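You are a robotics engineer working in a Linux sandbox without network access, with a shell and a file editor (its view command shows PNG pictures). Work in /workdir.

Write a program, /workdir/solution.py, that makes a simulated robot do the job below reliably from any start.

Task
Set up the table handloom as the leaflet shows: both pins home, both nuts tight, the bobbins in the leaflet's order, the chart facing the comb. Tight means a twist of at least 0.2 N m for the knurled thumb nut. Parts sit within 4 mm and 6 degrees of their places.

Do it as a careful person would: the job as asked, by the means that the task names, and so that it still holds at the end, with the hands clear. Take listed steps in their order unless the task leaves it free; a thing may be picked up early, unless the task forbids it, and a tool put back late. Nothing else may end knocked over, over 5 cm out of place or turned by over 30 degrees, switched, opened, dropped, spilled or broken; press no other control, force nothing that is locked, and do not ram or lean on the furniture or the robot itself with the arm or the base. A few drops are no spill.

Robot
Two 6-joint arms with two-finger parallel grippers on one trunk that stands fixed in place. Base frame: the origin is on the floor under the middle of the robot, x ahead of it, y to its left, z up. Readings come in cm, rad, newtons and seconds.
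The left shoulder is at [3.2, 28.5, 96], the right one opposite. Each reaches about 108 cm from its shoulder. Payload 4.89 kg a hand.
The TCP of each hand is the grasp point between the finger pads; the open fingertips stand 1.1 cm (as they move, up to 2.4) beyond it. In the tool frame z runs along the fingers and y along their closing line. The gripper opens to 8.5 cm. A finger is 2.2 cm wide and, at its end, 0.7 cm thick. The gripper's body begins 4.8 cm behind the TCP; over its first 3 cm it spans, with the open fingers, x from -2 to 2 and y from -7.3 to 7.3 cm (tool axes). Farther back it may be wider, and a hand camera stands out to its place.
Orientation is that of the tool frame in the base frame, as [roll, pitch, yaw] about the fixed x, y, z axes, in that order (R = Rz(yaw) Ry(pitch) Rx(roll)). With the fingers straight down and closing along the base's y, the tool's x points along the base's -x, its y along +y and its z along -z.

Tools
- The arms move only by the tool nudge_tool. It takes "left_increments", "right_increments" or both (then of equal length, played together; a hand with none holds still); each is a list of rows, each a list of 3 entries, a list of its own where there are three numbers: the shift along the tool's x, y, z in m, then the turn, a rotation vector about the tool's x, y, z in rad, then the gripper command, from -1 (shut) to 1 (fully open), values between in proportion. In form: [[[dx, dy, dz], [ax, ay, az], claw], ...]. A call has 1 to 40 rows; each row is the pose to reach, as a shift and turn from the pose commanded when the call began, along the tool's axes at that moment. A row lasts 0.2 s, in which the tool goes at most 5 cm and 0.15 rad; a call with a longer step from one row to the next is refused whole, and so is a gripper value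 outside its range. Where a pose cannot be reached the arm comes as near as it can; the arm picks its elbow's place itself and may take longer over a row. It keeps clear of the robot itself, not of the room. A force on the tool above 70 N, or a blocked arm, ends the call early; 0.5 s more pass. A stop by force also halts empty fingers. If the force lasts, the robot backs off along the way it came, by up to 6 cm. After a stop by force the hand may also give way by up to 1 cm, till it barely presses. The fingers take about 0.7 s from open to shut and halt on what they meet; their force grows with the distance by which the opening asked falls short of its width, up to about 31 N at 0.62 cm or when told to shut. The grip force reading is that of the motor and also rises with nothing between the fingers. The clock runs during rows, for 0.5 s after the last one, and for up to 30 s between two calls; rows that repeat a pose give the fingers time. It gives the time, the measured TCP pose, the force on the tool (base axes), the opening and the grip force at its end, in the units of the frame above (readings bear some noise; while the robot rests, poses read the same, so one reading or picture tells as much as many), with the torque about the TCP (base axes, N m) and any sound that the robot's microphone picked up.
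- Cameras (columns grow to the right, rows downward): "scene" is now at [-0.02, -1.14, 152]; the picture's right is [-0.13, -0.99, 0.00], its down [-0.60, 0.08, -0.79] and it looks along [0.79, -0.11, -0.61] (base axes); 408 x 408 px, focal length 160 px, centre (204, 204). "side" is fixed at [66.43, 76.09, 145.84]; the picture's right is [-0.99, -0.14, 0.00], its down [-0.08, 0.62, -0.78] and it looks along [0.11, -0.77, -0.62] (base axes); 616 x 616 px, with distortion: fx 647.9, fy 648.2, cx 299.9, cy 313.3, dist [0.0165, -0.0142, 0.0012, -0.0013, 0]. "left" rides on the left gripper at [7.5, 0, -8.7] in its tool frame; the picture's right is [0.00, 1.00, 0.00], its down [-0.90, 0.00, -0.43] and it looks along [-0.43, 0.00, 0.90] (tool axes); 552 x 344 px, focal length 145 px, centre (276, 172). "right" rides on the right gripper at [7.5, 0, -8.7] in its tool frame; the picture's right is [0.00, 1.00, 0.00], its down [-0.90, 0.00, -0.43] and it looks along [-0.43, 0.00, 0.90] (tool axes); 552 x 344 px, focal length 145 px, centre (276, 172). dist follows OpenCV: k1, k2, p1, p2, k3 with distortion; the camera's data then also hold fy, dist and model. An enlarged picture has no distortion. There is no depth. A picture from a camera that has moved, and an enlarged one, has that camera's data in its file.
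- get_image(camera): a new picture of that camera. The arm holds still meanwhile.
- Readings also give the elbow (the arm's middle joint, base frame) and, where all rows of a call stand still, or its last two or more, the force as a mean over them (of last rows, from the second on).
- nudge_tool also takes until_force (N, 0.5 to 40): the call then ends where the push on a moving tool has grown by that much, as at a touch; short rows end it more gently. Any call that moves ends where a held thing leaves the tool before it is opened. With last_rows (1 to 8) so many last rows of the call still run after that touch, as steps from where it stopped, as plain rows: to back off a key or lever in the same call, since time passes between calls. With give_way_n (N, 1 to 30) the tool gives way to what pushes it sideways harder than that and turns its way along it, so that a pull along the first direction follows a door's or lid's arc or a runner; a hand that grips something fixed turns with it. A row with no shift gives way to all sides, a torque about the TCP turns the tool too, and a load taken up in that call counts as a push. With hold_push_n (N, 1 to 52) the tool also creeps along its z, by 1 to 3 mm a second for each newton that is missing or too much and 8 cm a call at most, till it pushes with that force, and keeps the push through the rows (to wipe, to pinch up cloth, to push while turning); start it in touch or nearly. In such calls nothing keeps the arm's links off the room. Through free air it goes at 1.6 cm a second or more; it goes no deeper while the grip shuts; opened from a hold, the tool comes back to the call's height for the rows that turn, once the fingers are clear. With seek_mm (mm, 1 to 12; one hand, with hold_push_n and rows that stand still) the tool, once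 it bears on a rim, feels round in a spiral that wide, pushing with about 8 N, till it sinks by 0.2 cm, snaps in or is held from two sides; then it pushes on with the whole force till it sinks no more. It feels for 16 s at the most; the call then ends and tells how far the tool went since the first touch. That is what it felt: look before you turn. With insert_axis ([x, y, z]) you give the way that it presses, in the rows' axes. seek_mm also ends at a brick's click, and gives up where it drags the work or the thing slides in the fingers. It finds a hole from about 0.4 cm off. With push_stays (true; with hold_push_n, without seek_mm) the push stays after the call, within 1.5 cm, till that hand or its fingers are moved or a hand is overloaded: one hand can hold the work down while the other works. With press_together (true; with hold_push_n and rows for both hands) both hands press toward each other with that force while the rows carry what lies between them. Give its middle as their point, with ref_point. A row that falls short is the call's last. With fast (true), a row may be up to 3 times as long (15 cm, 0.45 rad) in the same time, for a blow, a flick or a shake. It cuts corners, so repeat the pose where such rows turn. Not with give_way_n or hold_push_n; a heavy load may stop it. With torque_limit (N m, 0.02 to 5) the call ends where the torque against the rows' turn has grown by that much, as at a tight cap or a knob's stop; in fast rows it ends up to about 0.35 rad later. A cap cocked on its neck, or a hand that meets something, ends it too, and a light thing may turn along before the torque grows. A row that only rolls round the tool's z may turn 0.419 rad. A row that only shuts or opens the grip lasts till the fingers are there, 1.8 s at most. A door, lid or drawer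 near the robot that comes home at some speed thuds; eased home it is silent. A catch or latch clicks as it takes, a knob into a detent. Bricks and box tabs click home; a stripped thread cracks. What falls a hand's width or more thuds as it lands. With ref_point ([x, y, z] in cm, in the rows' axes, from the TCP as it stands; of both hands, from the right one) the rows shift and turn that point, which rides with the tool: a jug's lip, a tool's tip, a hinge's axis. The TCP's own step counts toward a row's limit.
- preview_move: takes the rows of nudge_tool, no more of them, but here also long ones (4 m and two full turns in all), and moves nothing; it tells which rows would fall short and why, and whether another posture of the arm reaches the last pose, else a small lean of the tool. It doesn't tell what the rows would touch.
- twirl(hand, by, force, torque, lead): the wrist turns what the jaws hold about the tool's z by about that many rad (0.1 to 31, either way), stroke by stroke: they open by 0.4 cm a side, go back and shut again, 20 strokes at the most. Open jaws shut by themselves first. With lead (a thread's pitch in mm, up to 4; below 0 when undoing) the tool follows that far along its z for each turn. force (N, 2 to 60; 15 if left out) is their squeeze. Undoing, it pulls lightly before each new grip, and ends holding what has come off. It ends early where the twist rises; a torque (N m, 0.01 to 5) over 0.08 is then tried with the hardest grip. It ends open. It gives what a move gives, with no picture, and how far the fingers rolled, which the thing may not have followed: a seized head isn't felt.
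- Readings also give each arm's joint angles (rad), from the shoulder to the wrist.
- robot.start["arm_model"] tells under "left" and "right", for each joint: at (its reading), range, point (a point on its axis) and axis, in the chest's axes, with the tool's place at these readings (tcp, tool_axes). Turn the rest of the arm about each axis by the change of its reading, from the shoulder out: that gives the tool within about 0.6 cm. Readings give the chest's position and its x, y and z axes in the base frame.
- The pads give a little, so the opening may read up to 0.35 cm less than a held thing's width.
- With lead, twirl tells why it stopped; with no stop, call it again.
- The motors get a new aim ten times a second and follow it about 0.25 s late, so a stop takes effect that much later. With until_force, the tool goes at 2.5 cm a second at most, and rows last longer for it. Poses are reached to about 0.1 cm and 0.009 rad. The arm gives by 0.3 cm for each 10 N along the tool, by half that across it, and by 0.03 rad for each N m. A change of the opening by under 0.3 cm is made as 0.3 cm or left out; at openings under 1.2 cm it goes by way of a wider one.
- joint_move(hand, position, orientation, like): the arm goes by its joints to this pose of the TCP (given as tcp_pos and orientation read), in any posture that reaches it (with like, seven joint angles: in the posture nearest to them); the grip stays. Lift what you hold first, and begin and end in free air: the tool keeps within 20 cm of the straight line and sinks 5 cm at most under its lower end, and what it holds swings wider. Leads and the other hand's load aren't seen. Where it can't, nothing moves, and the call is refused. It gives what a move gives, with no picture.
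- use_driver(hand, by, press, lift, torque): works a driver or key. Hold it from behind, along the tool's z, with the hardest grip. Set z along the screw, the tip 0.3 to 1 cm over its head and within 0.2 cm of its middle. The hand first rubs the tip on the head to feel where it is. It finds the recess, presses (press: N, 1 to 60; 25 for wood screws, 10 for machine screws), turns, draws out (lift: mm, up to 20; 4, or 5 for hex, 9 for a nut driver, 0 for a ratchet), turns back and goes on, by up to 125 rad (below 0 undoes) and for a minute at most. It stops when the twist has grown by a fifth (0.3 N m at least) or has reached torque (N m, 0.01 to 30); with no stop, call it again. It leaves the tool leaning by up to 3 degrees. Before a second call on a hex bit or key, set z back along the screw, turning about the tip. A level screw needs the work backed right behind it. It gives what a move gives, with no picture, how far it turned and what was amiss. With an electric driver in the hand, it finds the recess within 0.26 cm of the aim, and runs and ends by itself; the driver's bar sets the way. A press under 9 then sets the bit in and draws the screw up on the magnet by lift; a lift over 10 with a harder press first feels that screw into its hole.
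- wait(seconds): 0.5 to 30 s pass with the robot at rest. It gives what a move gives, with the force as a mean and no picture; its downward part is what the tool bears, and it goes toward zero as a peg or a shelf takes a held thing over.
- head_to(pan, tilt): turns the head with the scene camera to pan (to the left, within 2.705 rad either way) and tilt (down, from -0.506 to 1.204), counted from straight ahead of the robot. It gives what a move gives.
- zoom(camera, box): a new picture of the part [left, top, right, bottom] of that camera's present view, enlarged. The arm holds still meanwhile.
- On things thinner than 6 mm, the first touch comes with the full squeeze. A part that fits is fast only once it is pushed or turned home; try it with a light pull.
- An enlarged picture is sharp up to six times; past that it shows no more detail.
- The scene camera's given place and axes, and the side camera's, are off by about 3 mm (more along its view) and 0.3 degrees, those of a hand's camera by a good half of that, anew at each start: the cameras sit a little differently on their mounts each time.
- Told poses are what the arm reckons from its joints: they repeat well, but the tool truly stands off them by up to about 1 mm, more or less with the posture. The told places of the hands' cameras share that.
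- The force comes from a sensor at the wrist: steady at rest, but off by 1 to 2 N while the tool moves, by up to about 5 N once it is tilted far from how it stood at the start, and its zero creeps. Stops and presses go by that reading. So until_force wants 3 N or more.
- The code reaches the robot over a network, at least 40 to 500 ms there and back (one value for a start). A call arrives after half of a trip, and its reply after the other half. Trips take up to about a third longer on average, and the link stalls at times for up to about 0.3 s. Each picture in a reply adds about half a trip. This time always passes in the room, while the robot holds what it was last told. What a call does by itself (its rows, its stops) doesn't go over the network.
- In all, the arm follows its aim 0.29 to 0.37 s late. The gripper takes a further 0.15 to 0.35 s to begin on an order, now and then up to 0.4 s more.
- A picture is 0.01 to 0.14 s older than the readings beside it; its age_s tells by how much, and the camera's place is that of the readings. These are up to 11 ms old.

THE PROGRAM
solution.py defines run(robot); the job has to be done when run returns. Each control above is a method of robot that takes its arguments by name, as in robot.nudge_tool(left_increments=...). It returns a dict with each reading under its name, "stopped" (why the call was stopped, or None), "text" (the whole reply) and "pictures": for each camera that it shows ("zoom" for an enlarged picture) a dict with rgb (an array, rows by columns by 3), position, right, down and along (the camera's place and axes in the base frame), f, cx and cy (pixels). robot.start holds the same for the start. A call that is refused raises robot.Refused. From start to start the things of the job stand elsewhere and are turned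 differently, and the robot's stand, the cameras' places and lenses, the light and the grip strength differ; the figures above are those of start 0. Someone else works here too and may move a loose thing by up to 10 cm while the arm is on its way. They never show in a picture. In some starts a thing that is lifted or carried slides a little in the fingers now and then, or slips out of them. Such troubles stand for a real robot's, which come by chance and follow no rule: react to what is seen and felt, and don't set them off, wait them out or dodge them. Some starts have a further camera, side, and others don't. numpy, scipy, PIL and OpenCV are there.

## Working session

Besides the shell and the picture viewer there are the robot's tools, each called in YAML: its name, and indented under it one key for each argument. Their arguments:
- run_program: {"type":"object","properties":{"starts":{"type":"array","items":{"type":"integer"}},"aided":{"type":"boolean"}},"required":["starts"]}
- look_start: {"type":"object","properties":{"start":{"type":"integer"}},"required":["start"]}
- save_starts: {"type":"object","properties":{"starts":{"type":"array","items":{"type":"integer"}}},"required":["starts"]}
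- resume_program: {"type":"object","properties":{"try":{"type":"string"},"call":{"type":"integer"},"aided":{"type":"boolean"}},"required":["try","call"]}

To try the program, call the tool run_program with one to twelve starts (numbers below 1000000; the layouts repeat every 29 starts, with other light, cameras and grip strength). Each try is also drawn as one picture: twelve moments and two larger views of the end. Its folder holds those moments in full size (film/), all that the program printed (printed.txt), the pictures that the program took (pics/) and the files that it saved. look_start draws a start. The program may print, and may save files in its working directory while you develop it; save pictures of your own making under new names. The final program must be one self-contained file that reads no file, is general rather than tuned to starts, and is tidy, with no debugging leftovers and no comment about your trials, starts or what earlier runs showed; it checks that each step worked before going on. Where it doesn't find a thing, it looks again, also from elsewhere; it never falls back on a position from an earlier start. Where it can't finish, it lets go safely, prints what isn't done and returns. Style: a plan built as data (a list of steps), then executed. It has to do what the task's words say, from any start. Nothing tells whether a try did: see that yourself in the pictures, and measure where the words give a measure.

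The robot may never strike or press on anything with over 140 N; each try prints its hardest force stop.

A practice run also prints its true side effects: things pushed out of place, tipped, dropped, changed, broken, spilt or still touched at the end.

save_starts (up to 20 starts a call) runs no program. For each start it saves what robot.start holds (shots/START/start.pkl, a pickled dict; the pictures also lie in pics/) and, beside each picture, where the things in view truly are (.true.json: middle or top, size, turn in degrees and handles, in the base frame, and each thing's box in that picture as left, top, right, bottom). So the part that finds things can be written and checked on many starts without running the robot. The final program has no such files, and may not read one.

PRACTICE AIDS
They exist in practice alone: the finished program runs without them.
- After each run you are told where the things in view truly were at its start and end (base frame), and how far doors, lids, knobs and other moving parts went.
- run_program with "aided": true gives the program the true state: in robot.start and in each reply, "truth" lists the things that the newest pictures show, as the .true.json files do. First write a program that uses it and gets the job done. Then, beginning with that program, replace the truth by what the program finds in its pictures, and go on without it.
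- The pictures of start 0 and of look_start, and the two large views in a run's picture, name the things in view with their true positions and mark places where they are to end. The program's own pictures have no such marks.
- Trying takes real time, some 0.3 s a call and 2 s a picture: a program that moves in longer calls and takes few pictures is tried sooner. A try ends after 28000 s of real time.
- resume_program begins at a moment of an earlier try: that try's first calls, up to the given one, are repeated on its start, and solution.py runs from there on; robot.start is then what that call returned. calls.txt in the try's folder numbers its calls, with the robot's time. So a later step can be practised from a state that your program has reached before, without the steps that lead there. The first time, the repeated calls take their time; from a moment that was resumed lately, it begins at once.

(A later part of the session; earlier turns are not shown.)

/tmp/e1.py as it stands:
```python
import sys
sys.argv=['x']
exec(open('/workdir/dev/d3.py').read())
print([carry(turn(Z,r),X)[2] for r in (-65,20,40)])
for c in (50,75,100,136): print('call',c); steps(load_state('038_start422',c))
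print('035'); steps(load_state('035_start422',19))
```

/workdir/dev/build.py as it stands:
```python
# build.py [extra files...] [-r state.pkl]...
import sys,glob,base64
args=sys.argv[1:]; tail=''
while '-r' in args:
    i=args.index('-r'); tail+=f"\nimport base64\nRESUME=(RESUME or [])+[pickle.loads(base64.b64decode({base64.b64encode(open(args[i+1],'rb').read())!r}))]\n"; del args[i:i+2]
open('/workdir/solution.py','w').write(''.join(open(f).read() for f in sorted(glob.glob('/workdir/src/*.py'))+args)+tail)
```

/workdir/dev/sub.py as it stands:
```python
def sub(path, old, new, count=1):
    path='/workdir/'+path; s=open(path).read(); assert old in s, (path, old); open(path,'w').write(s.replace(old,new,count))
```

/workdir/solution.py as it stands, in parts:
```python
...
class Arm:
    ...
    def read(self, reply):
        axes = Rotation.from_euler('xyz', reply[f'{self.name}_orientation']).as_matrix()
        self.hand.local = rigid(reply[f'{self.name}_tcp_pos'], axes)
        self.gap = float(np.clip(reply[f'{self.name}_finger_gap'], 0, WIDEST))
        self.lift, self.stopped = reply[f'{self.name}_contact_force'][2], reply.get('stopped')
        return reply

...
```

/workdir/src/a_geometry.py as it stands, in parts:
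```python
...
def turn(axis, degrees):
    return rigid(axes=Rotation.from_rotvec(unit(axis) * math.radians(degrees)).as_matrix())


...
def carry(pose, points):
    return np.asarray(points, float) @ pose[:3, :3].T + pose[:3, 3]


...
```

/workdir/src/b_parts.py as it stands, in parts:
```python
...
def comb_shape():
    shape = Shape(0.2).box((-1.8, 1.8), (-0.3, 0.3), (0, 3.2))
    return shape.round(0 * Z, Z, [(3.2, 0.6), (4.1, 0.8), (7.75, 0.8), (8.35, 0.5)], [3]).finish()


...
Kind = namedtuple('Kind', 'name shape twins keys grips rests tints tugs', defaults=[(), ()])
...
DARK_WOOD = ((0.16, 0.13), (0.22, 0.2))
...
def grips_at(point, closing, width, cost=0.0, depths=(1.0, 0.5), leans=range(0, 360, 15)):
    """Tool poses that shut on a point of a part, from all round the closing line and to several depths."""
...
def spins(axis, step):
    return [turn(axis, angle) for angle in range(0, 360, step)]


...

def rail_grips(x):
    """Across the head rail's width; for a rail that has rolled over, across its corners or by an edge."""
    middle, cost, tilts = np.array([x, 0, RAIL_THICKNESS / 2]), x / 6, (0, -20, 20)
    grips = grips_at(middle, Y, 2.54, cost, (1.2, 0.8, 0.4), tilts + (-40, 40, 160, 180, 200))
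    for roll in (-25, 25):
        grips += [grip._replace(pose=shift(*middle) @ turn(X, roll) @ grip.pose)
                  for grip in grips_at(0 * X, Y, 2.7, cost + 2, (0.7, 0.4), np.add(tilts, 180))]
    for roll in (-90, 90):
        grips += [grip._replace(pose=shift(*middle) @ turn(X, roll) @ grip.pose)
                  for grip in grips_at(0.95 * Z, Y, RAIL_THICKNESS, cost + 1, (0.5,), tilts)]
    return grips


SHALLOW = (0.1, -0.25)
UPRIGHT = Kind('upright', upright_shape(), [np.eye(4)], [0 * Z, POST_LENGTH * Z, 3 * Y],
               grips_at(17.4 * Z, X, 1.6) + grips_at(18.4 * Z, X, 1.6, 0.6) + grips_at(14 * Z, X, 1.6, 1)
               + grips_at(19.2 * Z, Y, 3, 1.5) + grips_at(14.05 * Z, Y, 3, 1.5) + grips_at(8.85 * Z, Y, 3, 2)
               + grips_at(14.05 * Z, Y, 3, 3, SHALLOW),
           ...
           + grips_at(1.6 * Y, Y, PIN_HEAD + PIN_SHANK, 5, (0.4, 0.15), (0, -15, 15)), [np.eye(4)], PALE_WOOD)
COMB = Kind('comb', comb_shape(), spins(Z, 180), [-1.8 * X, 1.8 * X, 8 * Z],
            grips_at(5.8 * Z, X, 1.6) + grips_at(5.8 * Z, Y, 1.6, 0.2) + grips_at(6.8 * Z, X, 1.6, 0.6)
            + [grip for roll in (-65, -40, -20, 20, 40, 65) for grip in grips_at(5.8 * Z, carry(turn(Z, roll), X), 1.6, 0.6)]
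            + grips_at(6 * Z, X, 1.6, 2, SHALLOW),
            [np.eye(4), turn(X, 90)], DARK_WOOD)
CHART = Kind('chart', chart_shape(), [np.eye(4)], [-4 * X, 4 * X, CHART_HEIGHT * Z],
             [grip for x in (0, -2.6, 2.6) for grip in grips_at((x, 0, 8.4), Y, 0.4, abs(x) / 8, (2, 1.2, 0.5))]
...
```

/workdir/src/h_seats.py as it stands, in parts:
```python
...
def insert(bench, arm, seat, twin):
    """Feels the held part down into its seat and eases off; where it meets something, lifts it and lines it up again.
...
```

```bash
cd /workdir; cat > /tmp/p.py <<'EOF'
import sys; sys.path.insert(0,'/workdir/dev')
from sub import sub
sub('src/b_parts.py','''COMB = Kind('comb', comb_shape(), spins(Z, 180), [-1.8 * X, 1.8 * X, 8 * Z],
            grips_at(5.8 * Z, X, 1.6) + grips_at(5.8 * Z, Y, 1.6, 0.2) + grips_at(6.8 * Z, X, 1.6, 0.6)
            + [grip for roll in (-65, -40, -20, 20, 40, 65) for grip in grips_at(5.8 * Z, carry(turn(Z, roll), X), 1.6, 0.6)]
            + grips_at(6 * Z, X, 1.6, 2, SHALLOW),
            [np.eye(4), turn(X, 90)], DARK_WOOD)
''','''COMB = Kind('comb', comb_shape(), spins(Z, 180), [-1.8 * X, 1.8 * X, 8 * Z], comb_grips(), [np.eye(4), turn(X, 90)], DARK_WOOD)
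''')
sub('src/b_parts.py','''SHALLOW = (0.1, -0.25)
''','''def comb_grips():
    """Across the round handle, best square to the head; for a comb that lies flat, also by the fingertips' corners."""
    grips = grips_at(5.8 * Z, X, 1.6) + grips_at(5.8 * Z, Y, 1.6, 0.2) + grips_at(6.8 * Z, X, 1.6, 0.6)
    for roll in (-65, -40, -20, 20, 40, 65):
        grips += grips_at(5.8 * Z, carry(turn(Z, roll), X), 1.6, 0.6, leans=range(0, 180, 15))
    for roll in (-30, -15, 0, 15, 30):
        grips += grips_at(6 * Z, carry(turn(Z, roll), X), 1.6, 2, SHALLOW, (30, 45, 60, 120, 135))
    return grips


''')
sub('src/b_parts.py','''def rail_grips(x):''','''SHALLOW = (0.1, -0.25)


def rail_grips(x):''')
EOF
python3 /tmp/p.py; cat dev/d4.py; OMP_NUM_THREADS=1 python3 /tmp/e1.py 2>&1 | grep -v '^$' | cut -c1-200
```

```text
# toppled parts at random places: d4.py kindname n
import sys; args=sys.argv[1:]; sys.argv=sys.argv[:1]
exec(open('/workdir/dev/d3.py').read())
def why(*a): pass
rng=np.random.default_rng(int(args[1]))
for name in args[0].split(','):
  for trial in range(int(args[2])):
    s=int(rng.choice([0,3,5,6,7,8,10,11,12,14])); f=Fake(s); bench=Bench(f); seed(bench,s); f.width=lambda h:bench.arms[h=='right'].grasp
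    for a in bench.arms: a.hand.local=shift(78,27*a.side,110)@tool_axes(0,10); f.r[a.name+'_tcp_pos']=a.pose[:3,3]; f.r[a.name+'_orientation']=Rotation.from_matrix(a.pose[:3,:3]).as_euler('xyz')
    bench.achieved.add('surveyed'); kind=KINDS[name.strip('!')]; seats=FRAME+NUTS+BOBBINS; first=[x for x in seats if x.kind is kind][int(rng.integers(2))*-1]
    for seat in seats[:seats.index(first)]:
        p=(bench.spare(seat.kind) if seat.peg is None else bobbin_for(bench,seat.peg))[0]; p.put(seat_pose(bench,seat),ON_LOOM,bench.base); bench.loom[seat.name]=p
    part=(bench.spare(kind) if first.peg is None else bobbin_for(bench,first.peg))[0]; at=part.middle.copy(); tray=bench.all(HOLDER)[0]
    while True:
        rest=turn(X,180) if '!' in name else kind.rests[-1 if rng.random()<.5 or len(kind.rests)<2 else 1]; p=ways_to_lie(kind,[rest],[rng.uniform(0,360)],1)[0]; xy=at[:2]+rng.uniform(-10,10,2)
        p=shift(*xy,74)@p
        if bench.room([(kind.shape,p)],[(tray.shape,tray.pose)],0.0)<-0.01: p=shift(z=.62)@p
        if bench.room([(kind.shape,p)],[(t.shape,t.pose) for t in bench.things if t is not part],0.0)>=-0.01: break
    part.put(p,ASTRAY); print('==',name,s,show(p),flush=True); t=time.process_time()
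    for o in bench.spare(kind):
        if o is not part and first.peg is None: o.kind=o.kind._replace(name='x')
    try: install(first,bench); print('\n   ok',round(time.process_time()-t),flush=True)
    except Trouble as e: print('\n   TROUBLE',e,round(time.process_time()-t),flush=True)
[np.float64(0.0), np.float64(0.0), np.float64(0.0)]
call 50
  pick comb left w1.6 cost2.3 open1.4 [70.92 -4.19 77.11][167.4 -31.9  85.5]
 ok put the comb in place 1
call 75
  pick comb right w1.6 cost2.3 open1.4 [71.47 -4.3  77.11][-176.7  -33.3   79.3]
 ok put the comb in place 1
call 100
  pick comb right w1.6 cost2.3 open1.4 [71.88 -4.38 77.12][-178.2  -33.8   82.6]
 ok put the comb in place 1
call 136
  pick comb right w1.6 cost2.3 open1.4 [70.31 -3.72 76.73][-174.6  -44.4   85.6]
 ok put the comb in place 1
035
  pick comb left w1.6 cost0.2 open1.4 [78.22  8.11 78.13][179.7  22.2  85.2]
  lay_down left False;  hand_over left False;  lay_down left False;
 TROUBLE put the comb in place the comb lay too awkwardly for a good grip 19
```

```bash
cd /workdir; sed -i "s/^SALT,COUNT,ONLY=.*/SALT,COUNT,ONLY=2,3,('nut','chart','comb','upright','rail')/" dev/drop.py; python3 dev/build.py dev/debug.py dev/full.py dev/drop.py; python3 -c "import ast;ast.parse(open('solution.py').read())"
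```

```text
(no output)
```

run_program:
  starts: [432]

```text
start 432: the program ran to its end; ended at 1533 s after 585 calls; force stops 0; side effects: none; picture: runs/040_start432/film.png
truly, at the start (base frame, cm): loom base middle [72.8, 6.6, 76.6], turned -92.0 degrees; locking pin middle [61.0, 44.1, 75.4], turned 2.0 degrees; loom upright middle [84.0, 34.1, 85.7], turned -88.0 degrees; locking pin middle [61.6, 30.6, 75.4], turned 2.0 degrees; loom upright middle [83.4, 47.1, 85.7], turned -88.0 degrees; warp beam middle [72.7, -19.8, 76.7], turned 2.0 degrees; warp beam middle [75.0, -24.8, 76.7], turned 1.0 degrees; head rail middle [72.6, -13.8, 77.4], turned 2.0 degrees; heddle rod middle [82.2, -35.0, 76.0], turned 175.0 degrees; red wool bobbin middle [67.7, 35.7, 76.4], turned -88.0 degrees; blue wool bobbin middle [67.9, 31.3, 76.4], turned -88.0 degrees; yellow wool bobbin middle [67.3, 44.5, 76.4], turned -88.0 degrees; cream wool bobbin middle [67.2, 48.9, 76.4], turned -88.0 degrees; green wool bobbin middle [68.1, 26.9, 76.4], turned -88.0 degrees; black wool bobbin middle [67.5, 40.1, 76.4], turned -88.0 degrees; carpet chart middle [75.1, 44.2, 79.6], turned -88.0 degrees
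truly, at the end (base frame, cm): loom base middle [73.1, 6.5, 76.6], turned -92.0 degrees; locking pin middle [71.7, -3.9, 77.3], turned -92.0 degrees; loom upright middle [73.5, 17.0, 86.9], turned -93.0 degrees; locking pin middle [72.5, 17.0, 77.3], turned -92.0 degrees; loom upright middle [72.7, -4.0, 86.9], turned -93.0 degrees; warp beam middle [71.0, 6.7, 82.5], turned 88.0 degrees; warp beam middle [71.0, 6.7, 92.9], turned 88.0 degrees; head rail middle [73.1, 6.6, 97.6], turned -92.0 degrees; heddle rod middle [75.2, 6.5, 87.9], turned -92.0 degrees; red wool bobbin middle [73.4, 14.0, 98.8], turned -14.0 degrees; blue wool bobbin middle [73.2, 8.1, 98.8], turned 30.0 degrees; yellow wool bobbin middle [73.1, 5.1, 98.8], turned -60.0 degrees; cream wool bobbin middle [73.2, 11.0, 98.8], turned -105.0 degrees; green wool bobbin middle [73.0, 2.1, 98.8], turned -76.0 degrees; black wool bobbin middle [72.8, -0.9, 98.8], turned -58.0 degrees; carpet chart middle [78.7, 6.3, 80.8], turned -92.0 degrees
! drops {'right upright': (1, 0.21), 'chart': (1, 0.25), 'comb': (2, 0.53)}
! drop upright [83.48 47.11 86.28]
! drop comb [64.08 31.18 86.51]
[call 136-149 t255] put the comb in place: the comb slipped out of the fingers
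! lost comb 0.66/6.2 at [64.09 31.21 86.55]
! drop chart [75.   44.26 80.27]
the loom is set up
end call 585 t1531.8 cpu105
```

```bash
cd /workdir; tail -3 solution.py | cut -c1-120
```

```text
_run3=run
def run(robot): _plan_drops(robot); _run3(robot)
SALT,COUNT,ONLY=2,3,('nut','chart','comb','upright','rail')
```

run_program:
  starts: [433,434,435,436,437,438,439,440,441,442]

```text
start 433: the program ran to its end; ended at 1680 s after 669 calls; force stops 0; side effects: none; picture: runs/041_start433/film.png
truly, at the start (base frame, cm): loom base middle [79.6, 3.9, 76.6], turned -93.0 degrees; locking pin middle [69.3, 40.0, 75.4], turned -1.0 degrees; loom upright middle [91.6, 28.4, 85.7], turned -91.0 degrees; locking pin middle [69.0, 26.5, 75.4], turned -1.0 degrees; loom upright middle [91.9, 41.4, 85.7], turned -91.0 degrees; warp beam middle [79.5, -23.2, 76.7], turned -4.0 degrees; warp beam middle [79.2, -28.2, 76.7], turned -4.0 degrees; head rail middle [79.9, -17.2, 77.4], turned -4.0 degrees; heddle rod middle [78.6, -36.7, 76.1], turned -4.0 degrees; red wool bobbin middle [75.4, 31.1, 76.4], turned -91.0 degrees; blue wool bobbin middle [75.3, 26.7, 76.4], turned -91.0 degrees; yellow wool bobbin middle [75.6, 39.9, 76.4], turned -91.0 degrees; cream wool bobbin middle [75.8, 44.3, 76.4], turned -91.0 degrees; green wool bobbin middle [75.2, 22.3, 76.4], turned -91.0 degrees; black wool bobbin middle [75.5, 35.5, 76.4], turned -91.0 degrees; carpet chart middle [83.3, 39.1, 79.6], turned -91.0 degrees
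truly, at the end (base frame, cm): loom base middle [79.7, 3.9, 76.6], turned -94.0 degrees; locking pin middle [78.1, -6.5, 77.3], turned -94.0 degrees; loom upright middle [80.3, 14.3, 86.9], turned -95.0 degrees; locking pin middle [79.4, 14.4, 77.3], turned -93.0 degrees; loom upright middle [79.1, -6.6, 86.9], turned -95.0 degrees; warp beam middle [77.6, 3.9, 82.5], turned 87.0 degrees; warp beam middle [77.7, 4.1, 92.9], turned 87.0 degrees; head rail middle [79.8, 3.9, 97.6], turned 87.0 degrees; heddle rod middle [77.6, 4.1, 87.9], turned 87.0 degrees; red wool bobbin middle [80.2, 11.4, 98.8], turned -5.0 degrees; blue wool bobbin middle [79.8, 5.5, 98.8], turned 40.0 degrees; yellow wool bobbin middle [79.7, 2.4, 98.8], turned 129.0 degrees; cream wool bobbin middle [80.0, 8.5, 98.8], turned -110.0 degrees; green wool bobbin middle [79.5, -0.5, 98.8], turned -100.0 degrees; black wool bobbin middle [79.3, -3.5, 98.8], turned 153.0 degrees; carpet chart middle [85.4, 3.5, 80.8], turned -94.0 degrees
! drops {'right nut': (1, 0.82), 'comb': (2, 0.07), 'head rail': (2, 0.22)}
[call 101-109 t190] put the right pin in place: the fingers missed the pin
! lost pin 0.14/5.7 at [69.86 39.21 75.38]
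! drop comb [81.28 25.91 82.45]
[call 157-170 t276] put the comb in place: the comb slipped out of the fingers
! lost comb 0.70/6.0 at [81.26 25.92 82.47]
! drop head rail [ 79.84 -17.27  91.85]
[call 315-328 t581] put the head rail in place: the head rail slipped out of the fingers
! lost head rail 0.69/8.0 at [ 79.84 -17.25  91.85]
! drop nut [89.24 34.95 78.02]
[call 438-447 t1033] put the right nut in place: the nut slipped out of the fingers
! lost nut 0.80/2.6 at [89.24 34.95 78.02]
the loom is set up
end call 669 t1679.0 cpu154

start 434: the program ran to its end; ended at 1784 s after 648 calls; force stops 0; side effects: none; picture: runs/041_start434/film.png
truly, at the start (base frame, cm): loom base middle [73.7, -2.1, 76.6], turned -92.0 degrees; locking pin middle [63.9, 35.3, 75.4], turned -4.0 degrees; loom upright middle [85.6, 22.8, 85.7], turned -94.0 degrees; locking pin middle [62.9, 21.9, 75.4], turned -4.0 degrees; loom upright middle [86.5, 35.8, 85.7], turned -94.0 degrees; warp beam middle [74.5, -29.0, 76.7], turned 0.0 degrees; warp beam middle [73.3, -51.7, 75.1], turned -19.0 degrees; head rail middle [80.8, -20.7, 77.4], turned -178.0 degrees; heddle rod middle [74.5, -42.5, 76.1], turned 0.0 degrees; red wool bobbin middle [69.6, 26.2, 76.4], turned -94.0 degrees; blue wool bobbin middle [69.3, 21.8, 76.4], turned -94.0 degrees; yellow wool bobbin middle [70.2, 35.0, 76.4], turned -94.0 degrees; cream wool bobbin middle [70.5, 39.4, 76.4], turned -94.0 degrees; green wool bobbin middle [69.0, 17.4, 76.4], turned -94.0 degrees; black wool bobbin middle [69.9, 30.6, 76.4], turned -94.0 degrees; carpet chart middle [77.8, 33.9, 79.6], turned -94.0 degrees
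truly, at the end (base frame, cm): loom base middle [73.9, -2.2, 76.6], turned -92.0 degrees; locking pin middle [72.5, -12.6, 77.3], turned -93.0 degrees; loom upright middle [74.3, 8.3, 86.9], turned -93.0 degrees; locking pin middle [73.4, 8.4, 77.3], turned -92.0 degrees; loom upright middle [73.5, -12.7, 86.9], turned -93.0 degrees; warp beam middle [71.8, -2.0, 82.5], turned 88.0 degrees; warp beam middle [71.9, -1.9, 92.9], turned 88.0 degrees; head rail middle [74.0, -2.1, 97.6], turned -92.0 degrees; heddle rod middle [76.0, -2.1, 87.9], turned 88.0 degrees; red wool bobbin middle [74.3, 5.4, 98.8], turned -6.0 degrees; blue wool bobbin middle [74.1, -0.7, 98.8], turned -66.0 degrees; yellow wool bobbin middle [73.9, -3.6, 98.8], turned -67.0 degrees; cream wool bobbin middle [74.1, 2.4, 98.8], turned -112.0 degrees; green wool bobbin middle [73.8, -6.6, 98.8], turned -110.0 degrees; black wool bobbin middle [73.7, -9.6, 98.8], turned -78.0 degrees; carpet chart middle [79.6, -2.4, 80.8], turned -92.0 degrees
! drops {'left nut': (1, 0.24), 'comb': (2, 0.08), 'head rail': (2, 0.05)}
! drop comb [75.14 20.85 82.53]
[call 137-150 t287] put the comb in place: the comb slipped out of the fingers
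! lost comb 0.66/6.0 at [75.16 20.84 82.52]
[call 272-278 t557] put the upper beam in place: the fingers met something on the way to the beam
! lost beam 0.15/5.6 at [ 73.77 -50.43  75.31]
! drop head rail [ 80.91 -20.76  83.3 ]
[call 313-326 t645] put the head rail in place: the head rail slipped out of the fingers
! lost head rail 0.64/7.5 at [ 80.9  -20.76  83.29]
! drop nut [82.7  17.12 76.24]
the loom is set up
end call 648 t1781.4 cpu127

start 435: the program ran to its end; ended at 1655 s after 1018 calls; force stops 0; side effects: none; picture: runs/041_start435/film.png
truly, at the start (base frame, cm): loom base middle [80.5, -7.0, 76.6], turned -90.0 degrees; locking pin middle [68.1, 30.1, 75.4], turned -5.0 degrees; loom upright middle [89.7, 17.3, 85.7], turned -95.0 degrees; locking pin middle [67.0, 16.7, 75.4], turned -5.0 degrees; loom upright middle [90.7, 30.3, 85.7], turned -95.0 degrees; warp beam middle [80.1, -33.9, 76.7], turned 5.0 degrees; warp beam middle [80.5, -38.9, 76.7], turned 5.0 degrees; head rail middle [85.1, -28.7, 77.4], turned 1.0 degrees; heddle rod middle [88.6, -49.2, 75.9], turned -159.0 degrees; red wool bobbin middle [73.7, 20.9, 76.4], turned -95.0 degrees; blue wool bobbin middle [73.3, 16.6, 76.4], turned -95.0 degrees; yellow wool bobbin middle [74.4, 29.7, 76.4], turned -95.0 degrees; cream wool bobbin middle [74.8, 34.1, 76.4], turned -95.0 degrees; green wool bobbin middle [73.0, 12.2, 76.4], turned -95.0 degrees; black wool bobbin middle [74.1, 25.3, 76.4], turned -95.0 degrees; carpet chart middle [82.0, 28.5, 79.6], turned -95.0 degrees
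truly, at the end (base frame, cm): loom base middle [80.7, -7.0, 76.6], turned -90.0 degrees; locking pin middle [79.8, -17.6, 77.3], turned -91.0 degrees; loom upright middle [80.7, 3.5, 86.9], turned -90.0 degrees; locking pin middle [79.8, 3.5, 77.3], turned -90.0 degrees; loom upright middle [80.7, -17.5, 86.9], turned -90.0 degrees; warp beam middle [80.1, -33.9, 76.7], turned 5.0 degrees; warp beam middle [80.5, -38.9, 76.7], turned 5.0 degrees; head rail middle [85.1, -28.7, 77.4], turned 1.0 degrees; heddle rod middle [88.6, -49.2, 75.9], turned -159.0 degrees; red wool bobbin middle [73.7, 20.9, 76.4], turned -95.0 degrees; blue wool bobbin middle [73.3, 16.6, 76.4], turned -95.0 degrees; yellow wool bobbin middle [74.4, 29.7, 76.4], turned -95.0 degrees; cream wool bobbin middle [74.8, 34.1, 76.4], turned -95.0 degrees; green wool bobbin middle [69.9, 0.0, 75.8], turned 158.0 degrees; black wool bobbin middle [74.1, 25.3, 76.4], turned -95.0 degrees; carpet chart middle [82.0, 28.5, 79.6], turned -95.0 degrees
! drops {'left upright': (2, 0.11), 'comb': (2, 0.43), 'left nut': (2, 0.4)}
! drop upright [88.79 15.82 89.18]
! drop comb [68.01  1.71 88.6 ]
[call 137-150 t224] put the comb in place: the comb slipped out of the fingers
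! lost comb 0.73/6.2 at [68.    1.72 88.59]
[call 168-320 t508] put the comb in place: no grip takes the comb to its seat
! lost comb 0.79/6.1 at [73.99  7.79 74.8 ]
[call 338-486 t785] put the comb in place: no grip takes the comb to its seat
! lost comb 0.80/6.1 at [73.98  7.8  74.83]
[call 504-657 t1066] put the comb in place: no grip takes the comb to its seat
! lost comb 0.79/6.1 at [73.97  7.78 74.86]
[call 675-827 t1353] put the comb in place: no grip takes the comb to its seat
! lost comb 0.80/6.1 at [73.97  7.8  74.82]
[call 845-998 t1638] put the comb in place: no grip takes the comb to its seat
! lost comb 0.80/6.1 at [73.96  7.82 74.83]
not done: put the comb in place; put the chart in 
end call 1018 t1655.3 cpu287

start 436: the program ran to its end; ended at 1521 s after 632 calls; force stops 0; side effects: none; picture: runs/041_start436/film.png
truly, at the start (base frame, cm): loom base middle [86.2, -2.0, 76.6], turned -86.0 degrees; locking pin middle [74.1, 34.0, 75.4], turned 1.0 degrees; loom upright middle [96.9, 23.6, 85.7], turned -89.0 degrees; locking pin middle [74.4, 20.5, 75.4], turned 1.0 degrees; loom upright middle [96.5, 36.6, 85.7], turned -89.0 degrees; warp beam middle [81.7, -50.4, 75.1], turned -179.0 degrees; warp beam middle [82.9, -33.8, 76.7], turned -3.0 degrees; head rail middle [87.0, -22.8, 77.4], turned -169.0 degrees; heddle rod middle [82.5, -42.2, 76.1], turned -3.0 degrees; red wool bobbin middle [80.6, 25.5, 76.4], turned -89.0 degrees; blue wool bobbin middle [80.7, 21.1, 76.4], turned -89.0 degrees; yellow wool bobbin middle [80.4, 34.3, 76.4], turned -89.0 degrees; cream wool bobbin middle [80.3, 38.7, 76.4], turned -89.0 degrees; green wool bobbin middle [80.9, 16.7, 76.4], turned -89.0 degrees; black wool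 bobbin middle [80.5, 29.9, 76.4], turned -89.0 degrees; carpet chart middle [88.1, 33.9, 79.6], turned -89.0 degrees
truly, at the end (base frame, cm): loom base middle [83.9, -2.0, 76.6], turned -87.0 degrees; locking pin middle [83.4, -12.4, 77.3], turned -87.0 degrees; loom upright middle [83.4, 8.6, 86.9], turned -88.0 degrees; locking pin middle [82.4, 8.5, 77.3], turned -87.0 degrees; loom upright middle [84.5, -12.5, 86.9], turned -88.0 degrees; warp beam middle [81.8, -1.9, 92.9], turned 93.0 degrees; warp beam middle [81.8, -2.0, 82.5], turned -87.0 degrees; head rail middle [83.9, -2.0, 97.6], turned -87.0 degrees; heddle rod middle [86.0, -1.8, 87.9], turned -87.0 degrees; red wool bobbin middle [83.4, 5.5, 98.8], turned -160.0 degrees; blue wool bobbin middle [83.8, -0.5, 98.8], turned 155.0 degrees; yellow wool bobbin middle [84.0, -3.5, 98.8], turned 155.0 degrees; cream wool bobbin middle [83.7, 2.6, 98.8], turned -161.0 degrees; green wool bobbin middle [84.2, -6.5, 98.8], turned -79.0 degrees; black wool bobbin middle [84.4, -9.5, 98.8], turned -63.0 degrees; carpet chart middle [89.7, -1.6, 80.8], turned -87.0 degrees
! drops {'chart': (1, 0.27), 'head rail': (2, 0.3), 'comb': (2, 0.53)}
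! drop comb [71.72 12.24 88.48]
[call 139-152 t244] put the comb in place: the comb slipped out of the fingers
! lost comb 0.73/4.7 at [71.72 12.24 88.48]
! drop chart [88.18 33.89 80.44]
! drop head rail [ 86.9  -22.77  97.11]
[call 305-318 t516] put the head rail in place: the head rail slipped out of the fingers
! lost head rail 0.75/8.4 at [ 86.89 -22.75  97.12]
the loom is set up
end call 632 t1520.7 cpu120

start 437: the program ran to its end; ended at 2632 s after 1050 calls; force stops 0; side effects: none; picture: runs/041_start437/film.png
truly, at the start (base frame, cm): loom base middle [85.3, -2.0, 76.6], turned -91.0 degrees; locking pin middle [68.7, 35.6, 75.4], turned -3.0 degrees; loom upright middle [90.6, 23.3, 85.7], turned -93.0 degrees; locking pin middle [68.0, 22.1, 75.4], turned -3.0 degrees; loom upright middle [91.3, 36.3, 85.7], turned -93.0 degrees; warp beam middle [80.6, -28.1, 76.7], turned 1.0 degrees; warp beam middle [80.7, -33.1, 76.7], turned 1.0 degrees; head rail middle [80.6, -22.1, 77.4], turned 1.0 degrees; heddle rod middle [85.0, -46.0, 75.6], turned 170.0 degrees; red wool bobbin middle [74.5, 26.6, 76.4], turned -93.0 degrees; blue wool bobbin middle [74.3, 22.2, 76.4], turned -93.0 degrees; yellow wool bobbin middle [75.0, 35.4, 76.4], turned -93.0 degrees; cream wool bobbin middle [75.3, 39.7, 76.4], turned -93.0 degrees; green wool bobbin middle [74.0, 17.8, 76.4], turned -93.0 degrees; black wool bobbin middle [74.8, 31.0, 76.4], turned -93.0 degrees; carpet chart middle [82.7, 34.3, 79.6], turned -93.0 degrees
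truly, at the end (base frame, cm): loom base middle [83.5, -2.1, 76.6], turned -89.0 degrees; locking pin middle [82.7, -12.5, 77.3], turned -90.0 degrees; loom upright middle [83.4, 8.4, 86.9], turned -90.0 degrees; locking pin middle [82.5, 8.4, 77.3], turned -89.0 degrees; loom upright middle [83.7, -12.6, 86.9], turned -90.0 degrees; warp beam middle [81.5, -2.1, 82.5], turned -89.0 degrees; warp beam middle [81.5, -2.0, 92.9], turned -89.0 degrees; head rail middle [83.6, -2.0, 97.6], turned -89.0 degrees; heddle rod middle [85.7, -1.9, 87.9], turned 91.0 degrees; red wool bobbin middle [83.6, 5.4, 98.8], turned -168.0 degrees; blue wool bobbin middle [83.7, -0.5, 98.8], turned 175.0 degrees; yellow wool bobbin middle [83.6, -3.5, 98.8], turned 146.0 degrees; cream wool bobbin middle [83.6, 2.5, 98.8], turned -168.0 degrees; green wool bobbin middle [83.7, -6.5, 98.8], turned -170.0 degrees; black wool bobbin middle [83.7, -9.5, 98.8], turned 157.0 degrees; carpet chart middle [89.2, -0.6, 81.6], turned -90.0 degrees
! drops {'head rail': (2, 0.14), 'comb': (2, 0.24), 'chart': (2, 0.87)}
! drop comb [75.07 12.89 85.73]
[call 140-153 t236] put the comb in place: the comb slipped out of the fingers
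! lost comb 0.73/6.1 at [75.07 12.88 85.73]
! drop chart [89.31  0.74 90.31]
[call 191-205 t304] put the chart in place: the chart slipped out of the fingers
! lost chart 0.78/5.5 at [89.31  0.74 90.31]
[call 221-409 t788] put the chart in place: no grip takes the chart to its seat
! lost chart 0.60/5.2 at [ 81.26 -11.53  75.84]
[call 425-539 t1170] put the chart in place: no grip takes the chart to its seat
! lost chart 0.50/5.4 at [ 80.05 -22.59  76.08]
[call 555-555 t1175] put the chart in place: no grip gets at the chart
! lost beam 0.63/6.1 at [100.16 -17.94  74.96]
! lost chart 0.45/4.6 at [ 90.59 -22.33  75.5 ]
[call 570-575 t1236] put the chart in place: the chart is not where it was
! lost chart 0.55/4.2 at [ 93.56 -22.99  78.2 ]
! drop head rail [66.05 -3.06 86.65]
[call 701-715 t1545] put the head rail in place: the head rail slipped out of the fingers
! lost head rail 0.74/8.1 at [66.05 -3.05 86.66]
the loom is set up
end call 1050 t2631.6 cpu3111

start 438: the program ran to its end; ended at 544 s after 299 calls; force stops 0; side effects: none; picture: runs/041_start438/film.png
truly, at the start (base frame, cm): loom base middle [75.0, -3.5, 76.6], turned -102.0 degrees; locking pin middle [62.1, 34.5, 75.4], turned -3.0 degrees; loom upright middle [84.0, 22.4, 85.7], turned -93.0 degrees; locking pin middle [61.4, 21.0, 75.4], turned -3.0 degrees; loom upright middle [84.6, 35.4, 85.7], turned -93.0 degrees; warp beam middle [75.4, -33.0, 76.7], turned 3.0 degrees; warp beam middle [75.7, -38.0, 76.7], turned 3.0 degrees; head rail middle [76.5, -24.2, 77.4], turned -166.0 degrees; heddle rod middle [76.2, -46.5, 76.1], turned 3.0 degrees; red wool bobbin middle [67.9, 25.5, 76.4], turned -93.0 degrees; blue wool bobbin middle [67.7, 21.1, 76.4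], turned -93.0 degrees; yellow wool bobbin middle [68.4, 34.3, 76.4], turned -93.0 degrees; cream wool bobbin middle [68.6, 38.7, 76.4], turned -93.0 degrees; green wool bobbin middle [67.5, 16.7, 76.4], turned -93.0 degrees; black wool bobbin middle [68.1, 29.9, 76.4], turned -93.0 degrees; carpet chart middle [76.0, 33.3, 79.6], turned -93.0 degrees
truly, at the end (base frame, cm): loom base middle [75.3, -3.6, 76.6], turned -102.0 degrees; locking pin middle [72.2, -13.6, 77.3], turned -102.0 degrees; loom upright middle [77.4, 6.7, 86.9], turned -102.0 degrees; locking pin middle [76.5, 6.9, 77.3], turned -101.0 degrees; loom upright middle [73.2, -13.9, 86.9], turned -102.0 degrees; warp beam middle [75.4, -33.0, 76.7], turned 3.0 degrees; warp beam middle [75.7, -38.0, 76.7], turned 3.0 degrees; head rail middle [76.5, -24.2, 77.4], turned -166.0 degrees; heddle rod middle [76.2, -46.5, 76.1], turned 3.0 degrees; red wool bobbin middle [67.9, 25.5, 76.4], turned -93.0 degrees; blue wool bobbin middle [67.7, 21.1, 76.4], turned -93.0 degrees; yellow wool bobbin middle [68.4, 34.3, 76.4], turned -93.0 degrees; cream wool bobbin middle [68.6, 38.7, 76.4], turned -93.0 degrees; green wool bobbin middle [67.5, 16.7, 76.4], turned -93.0 degrees; black wool bobbin middle [68.1, 29.9, 76.4], turned -93.0 degrees; carpet chart middle [97.5, -24.1, 74.2], turned 0.0 degrees
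! drops {'right upright': (1, 0.37), 'comb': (2, 0.25), 'left nut': (2, 0.09)}
! drop upright [84.66 35.31 86.73]
! drop comb [75.41 19.81 79.77]
[call 131-144 t266] put the comb in place: the comb slipped out of the fingers
! lost comb 0.63/6.2 at [75.39 19.81 79.76]
[call 182-195 t350] put the chart in place: the chart slipped out of the fingers
! lost chart 0.72/5.8 at [80.88 -4.7  85.57]
! back out right [74.57 -3.41 80.5 ][-179.9   -8.7  168.1]
! lost chart 0.85/1.9 at [ 97.   -24.    76.87]
[call 211-224 t460] put the chart in place: the chart lay too awkwardly for a good grip
[call 240-240 t468] put the chart in place: no grip gets at the chart
! lost chart 0.77/5.5 at [ 97.59 -24.08  74.11]
[call 255-255 t489] put the chart in place: no grip gets at the chart
! lost chart 0.76/5.5 at [ 97.59 -24.07  74.1 ]
[call 269-269 t489] put the chart in place: no grip gets at the chart
! lost chart 0.76/5.5 at [ 97.6  -24.08  74.1 ]
[call 283-283 t489] put the chart in place: no grip gets at the chart
! lost chart 0.77/5.5 at [ 97.59 -24.08  74.1 ]
not done: put the chart in place; put the lower be
end call 299 t544.2 cpu667

start 439: the program ran to its end; ended at 1602 s after 660 calls; force stops 0; side effects: none; picture: runs/041_start439/film.png
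truly, at the start (base frame, cm): loom base middle [85.8, 2.8, 76.6], turned -90.0 degrees; locking pin middle [67.8, 40.4, 75.4], turned -5.0 degrees; loom upright middle [89.3, 27.6, 85.7], turned -95.0 degrees; locking pin middle [66.7, 27.0, 75.4], turned -5.0 degrees; loom upright middle [90.4, 40.6, 85.7], turned -95.0 degrees; warp beam middle [83.1, -24.8, 76.7], turned -1.0 degrees; warp beam middle [77.7, -29.8, 76.7], turned -1.0 degrees; head rail middle [77.9, -18.8, 77.4], turned -1.0 degrees; heddle rod middle [78.4, -47.8, 75.4], turned -147.0 degrees; red wool bobbin middle [73.3, 31.3, 76.4], turned -95.0 degrees; blue wool bobbin middle [73.0, 26.9, 76.4], turned -95.0 degrees; yellow wool bobbin middle [74.1, 40.0, 76.4], turned -95.0 degrees; cream wool bobbin middle [74.4, 44.4, 76.4], turned -95.0 degrees; green wool bobbin middle [72.6, 22.5, 76.4], turned -95.0 degrees; black wool bobbin middle [73.7, 35.6, 76.4], turned -95.0 degrees; carpet chart middle [81.7, 38.8, 79.6], turned -95.0 degrees
truly, at the end (base frame, cm): loom base middle [83.6, 1.9, 76.6], turned -92.0 degrees; locking pin middle [82.3, -8.5, 77.3], turned -92.0 degrees; loom upright middle [83.9, 12.4, 86.9], turned -92.0 degrees; locking pin middle [83.0, 12.3, 77.3], turned -92.0 degrees; loom upright middle [83.3, -8.6, 86.9], turned -92.0 degrees; warp beam middle [81.5, 2.0, 82.5], turned 88.0 degrees; warp beam middle [81.6, 2.1, 92.9], turned 88.0 degrees; head rail middle [83.6, 1.9, 97.6], turned 89.0 degrees; heddle rod middle [85.7, 1.9, 87.9], turned -91.0 degrees; red wool bobbin middle [83.8, 9.4, 98.8], turned -172.0 degrees; blue wool bobbin middle [83.7, 3.4, 98.8], turned 145.0 degrees; yellow wool bobbin middle [83.5, 0.4, 98.8], turned 144.0 degrees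; cream wool bobbin middle [83.7, 6.3, 98.8], turned -172.0 degrees; green wool bobbin middle [83.6, -2.6, 98.8], turned 171.0 degrees; black wool bobbin middle [83.5, -5.6, 98.8], turned 157.0 degrees; carpet chart middle [89.3, 1.7, 80.8], turned -92.0 degrees
! drops {'right nut': (2, 0.21), 'comb': (2, 0.27), 'head rail': (2, 0.11)}
[call 107-138 t226] put the right pin in place: the right pin is not in its seat
! drop comb [73.53 15.75 86.09]
[call 159-172 t269] put the comb in place: the comb slipped out of the fingers
! lost comb 0.57/6.1 at [73.54 15.76 86.08]
! drop head rail [ 78.07 -18.78  86.86]
[call 307-320 t536] put the head rail in place: the head rail slipped out of the fingers
! lost head rail 0.64/8.1 at [ 78.07 -18.75  86.85]
! drop nut [75.68 22.45 82.98]
[call 428-438 t968] put the right nut in place: the nut slipped out of the fingers
! lost nut 0.72/2.8 at [75.69 22.47 82.94]
the loom is set up
end call 660 t1600.4 cpu127

start 440: the program ran to its end; ended at 1805 s after 700 calls; force stops 0; side effects: none; picture: runs/041_start440/film.png
truly, at the start (base frame, cm): loom base middle [79.9, -8.4, 76.6], turned -94.0 degrees; locking pin middle [66.8, 29.5, 75.4], turned -2.0 degrees; loom upright middle [88.9, 17.8, 85.7], turned -92.0 degrees; locking pin middle [66.3, 16.0, 75.4], turned -2.0 degrees; loom upright middle [89.3, 30.8, 85.7], turned -92.0 degrees; warp beam middle [78.8, -36.1, 76.7], turned -4.0 degrees; warp beam middle [78.5, -41.1, 76.7], turned -4.0 degrees; head rail middle [71.8, -30.0, 77.4], turned -8.0 degrees; heddle rod middle [75.8, -53.9, 75.6], turned -177.0 degrees; red wool bobbin middle [72.8, 20.6, 76.4], turned -92.0 degrees; blue wool bobbin middle [72.7, 16.2, 76.4], turned -92.0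 degrees; yellow wool bobbin middle [73.1, 29.4, 76.4], turned -92.0 degrees; cream wool bobbin middle [73.2, 33.8, 76.4], turned -92.0 degrees; green wool bobbin middle [72.5, 11.8, 76.4], turned -92.0 degrees; black wool bobbin middle [72.9, 25.0, 76.4], turned -92.0 degrees; carpet chart middle [80.7, 28.5, 79.6], turned -92.0 degrees
truly, at the end (base frame, cm): loom base middle [80.1, -8.5, 76.6], turned -92.0 degrees; locking pin middle [78.7, -18.9, 77.3], turned -93.0 degrees; loom upright middle [80.5, 2.0, 86.9], turned -93.0 degrees; locking pin middle [79.6, 2.1, 77.3], turned -92.0 degrees; loom upright middle [79.7, -19.0, 86.9], turned -93.0 degrees; warp beam middle [78.0, -8.5, 82.5], turned 88.0 degrees; warp beam middle [78.0, -8.4, 92.9], turned 88.0 degrees; head rail middle [80.1, -8.6, 97.6], turned 88.0 degrees; heddle rod middle [82.1, -8.6, 87.9], turned -92.0 degrees; red wool bobbin middle [80.3, -1.0, 98.8], turned 175.0 degrees; blue wool bobbin middle [80.2, -7.0, 98.8], turned 145.0 degrees; yellow wool bobbin middle [80.1, -10.0, 98.8], turned -169.0 degrees; cream wool bobbin middle [80.2, -4.0, 98.8], turned -170.0 degrees; green wool bobbin middle [79.9, -13.0, 98.8], turned 171.0 degrees; black wool bobbin middle [79.8, -16.0, 98.8], turned 155.0 degrees; carpet chart middle [85.8, -8.7, 80.8], turned -93.0 degrees
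! drops {'left nut': (2, 0.49), 'right upright': (2, 0.61), 'head rail': (2, 0.2)}
! drop upright [ 83.14 -11.39 104.85]
[call 49-62 t115] put the right upright in place: the upright slipped out of the fingers
! lost upright 0.55/6.5 at [ 83.16 -11.37 104.85]
! drop head rail [ 71.74 -29.39  92.05]
[call 327-340 t653] put the head rail in place: the head rail slipped out of the fingers
! lost head rail 0.66/7.8 at [ 71.74 -29.38  92.05]
! drop nut [86.13 12.16 96.05]
[call 378-390 t743] put the left nut in place: the nut slipped out of the fingers
! lost nut 0.80/2.6 at [86.14 12.15 96.06]
[call 596-599 t1628] put the bobbin 4 in place: the bobbin is not where it was
! lost bobbin 0.12/7.2 at [74.15 30.77 76.42]
the loom is set up
end call 700 t1803.5 cpu161

start 441: the program ran to its end; ended at 1506 s after 633 calls; force stops 0; side effects: none; picture: runs/041_start441/film.png
truly, at the start (base frame, cm): loom base middle [72.0, -6.4, 76.6], turned -95.0 degrees; locking pin middle [62.5, 29.9, 75.4], turned 0.0 degrees; loom upright middle [85.1, 19.0, 85.7], turned -90.0 degrees; locking pin middle [62.6, 16.4, 75.4], turned 0.0 degrees; loom upright middle [85.0, 32.0, 85.7], turned -90.0 degrees; warp beam middle [73.2, -52.7, 75.1], turned 169.0 degrees; warp beam middle [75.8, -37.5, 76.7], turned 0.0 degrees; head rail middle [75.8, -26.5, 77.4], turned 0.0 degrees; heddle rod middle [75.7, -46.0, 76.1], turned 0.0 degrees; red wool bobbin middle [68.9, 21.2, 76.4], turned -90.0 degrees; blue wool bobbin middle [68.9, 16.8, 76.4], turned -90.0 degrees; yellow wool bobbin middle [68.8, 30.0, 76.4], turned -90.0 degrees; cream wool bobbin middle [68.8, 34.4, 76.4], turned -90.0 degrees; green wool bobbin middle [69.0, 12.4, 76.4], turned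 -90.0 degrees; black wool bobbin middle [68.9, 25.6, 76.4], turned -90.0 degrees; carpet chart middle [76.6, 29.4, 79.6], turned -90.0 degrees
truly, at the end (base frame, cm): loom base middle [72.1, -6.4, 76.6], turned -95.0 degrees; locking pin middle [70.2, -16.8, 77.3], turned -95.0 degrees; loom upright middle [72.9, 4.0, 86.9], turned -95.0 degrees; locking pin middle [72.0, 4.1, 77.3], turned -95.0 degrees; loom upright middle [71.2, -16.9, 86.9], turned -95.0 degrees; warp beam middle [70.0, -6.3, 92.9], turned -95.0 degrees; warp beam middle [69.9, -6.2, 82.5], turned 85.0 degrees; head rail middle [72.1, -6.5, 97.6], turned 86.0 degrees; heddle rod middle [74.1, -6.6, 87.9], turned 85.0 degrees; red wool bobbin middle [72.6, 1.0, 98.8], turned -20.0 degrees; blue wool bobbin middle [72.1, -5.0, 98.8], turned -65.0 degrees; yellow wool bobbin middle [72.0, -7.9, 98.8], turned 130.0 degrees; cream wool bobbin middle [72.4, -2.0, 98.8], turned -109.0 degrees; green wool bobbin middle [71.7, -10.9, 98.8], turned -101.0 degrees; black wool bobbin middle [71.5, -13.9, 98.8], turned -73.0 degrees; carpet chart middle [77.7, -6.8, 80.8], turned -95.0 degrees
! drops {'left nut': (1, 0.3), 'left upright': (2, 0.15), 'head rail': (2, 0.18)}
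! drop upright [82.12 14.04 91.8 ]
! drop head rail [ 69.64 -27.85  90.05]
[call 270-283 t467] put the head rail in place: the head rail slipped out of the fingers
! lost head rail 0.70/7.8 at [ 69.64 -27.84  90.05]
! drop nut [82.61 13.14 76.39]
[call 325-336 t541] put the left nut in place: the nut slipped out of the fingers
! lost nut 0.74/2.8 at [82.61 13.15 76.87]
[call 336-337 t542] find the parts and read the leaflet: the left hand did not arrive (stopped in row 4 (left hand): the held thing left the tool; the commanded pose is now the measured one)
the loom is set up
end call 633 t1506.1 cpu128

start 442: the program ran to its end; ended at 1773 s after 695 calls; force stops 0; side effects: none; picture: runs/041_start442/film.png
truly, at the start (base frame, cm): loom base middle [73.3, 3.6, 76.6], turned -88.0 degrees; locking pin middle [63.0, 40.0, 75.4], turned 0.0 degrees; loom upright middle [85.5, 29.0, 85.7], turned -90.0 degrees; locking pin middle [63.0, 26.5, 75.4], turned 0.0 degrees; loom upright middle [85.5, 42.0, 85.7], turned -90.0 degrees; warp beam middle [74.6, -23.1, 76.7], turned 4.0 degrees; warp beam middle [74.8, -28.1, 76.7], turned 3.0 degrees; head rail middle [77.6, -15.0, 76.3], turned 33.0 degrees; heddle rod middle [73.4, -46.1, 75.4], turned -126.0 degrees; red wool bobbin middle [69.3, 31.3, 76.4], turned -90.0 degrees; blue wool bobbin middle [69.3, 26.9, 76.4], turned -90.0 degrees; yellow wool bobbin middle [69.3, 40.1, 76.4], turned -90.0 degrees; cream wool bobbin middle [69.3, 44.5, 76.4], turned -90.0 degrees; green wool bobbin middle [69.3, 22.5, 76.4], turned -90.0 degrees; black wool bobbin middle [69.3, 35.7, 76.4], turned -90.0 degrees; carpet chart middle [77.0, 39.5, 79.6], turned -90.0 degrees
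truly, at the end (base frame, cm): loom base middle [73.5, 3.6, 76.6], turned -89.0 degrees; locking pin middle [72.7, -6.8, 77.3], turned -89.0 degrees; loom upright middle [73.2, 14.1, 86.9], turned -89.0 degrees; locking pin middle [72.3, 14.1, 77.3], turned -88.0 degrees; loom upright middle [73.7, -6.9, 86.9], turned -90.0 degrees; warp beam middle [71.4, 3.5, 82.5], turned -89.0 degrees; warp beam middle [71.4, 3.5, 92.9], turned -89.0 degrees; head rail middle [73.5, 3.6, 97.6], turned 92.0 degrees; heddle rod middle [75.5, 3.5, 87.9], turned 91.0 degrees; red wool bobbin middle [73.3, 11.1, 98.8], turned -14.0 degrees; blue wool bobbin middle [73.5, 5.2, 98.8], turned -119.0 degrees; yellow wool bobbin middle [73.6, 2.1, 98.8], turned 23.0 degrees; cream wool bobbin middle [73.4, 8.2, 98.8], turned 106.0 degrees; green wool bobbin middle [73.6, -0.9, 98.8], turned -118.0 degrees; black wool bobbin middle [73.8, -3.9, 98.8], turned 30.0 degrees; carpet chart middle [79.1, 3.7, 80.8], turned -89.0 degrees
! drops {'head rail': (2, 0.25), 'comb': (2, 0.09), 'right upright': (2, 0.56)}
! drop upright [ 75.36  -8.27 104.05]
[call 54-67 t120] put the right upright in place: the upright slipped out of the fingers
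! lost upright 0.65/6.7 at [ 75.36  -8.27 104.05]
! drop comb [73.89 26.72 82.99]
[call 181-194 t349] put the comb in place: the comb slipped out of the fingers
! lost comb 0.60/5.8 at [73.89 26.71 83.01]
[call 339-342 t632] put the head rail in place: the head rail is not where it was
! lost head rail 0.67/6.9 at [ 77.83 -15.38  75.99]
! drop head rail [ 68.94 -17.6   92.5 ]
[call 362-376 t692] put the head rail in place: the head rail slipped out of the fingers
! lost head rail 0.65/5.1 at [ 68.96 -17.59  92.52]
the loom is set up
end call 695 t1771.1 cpu166
```

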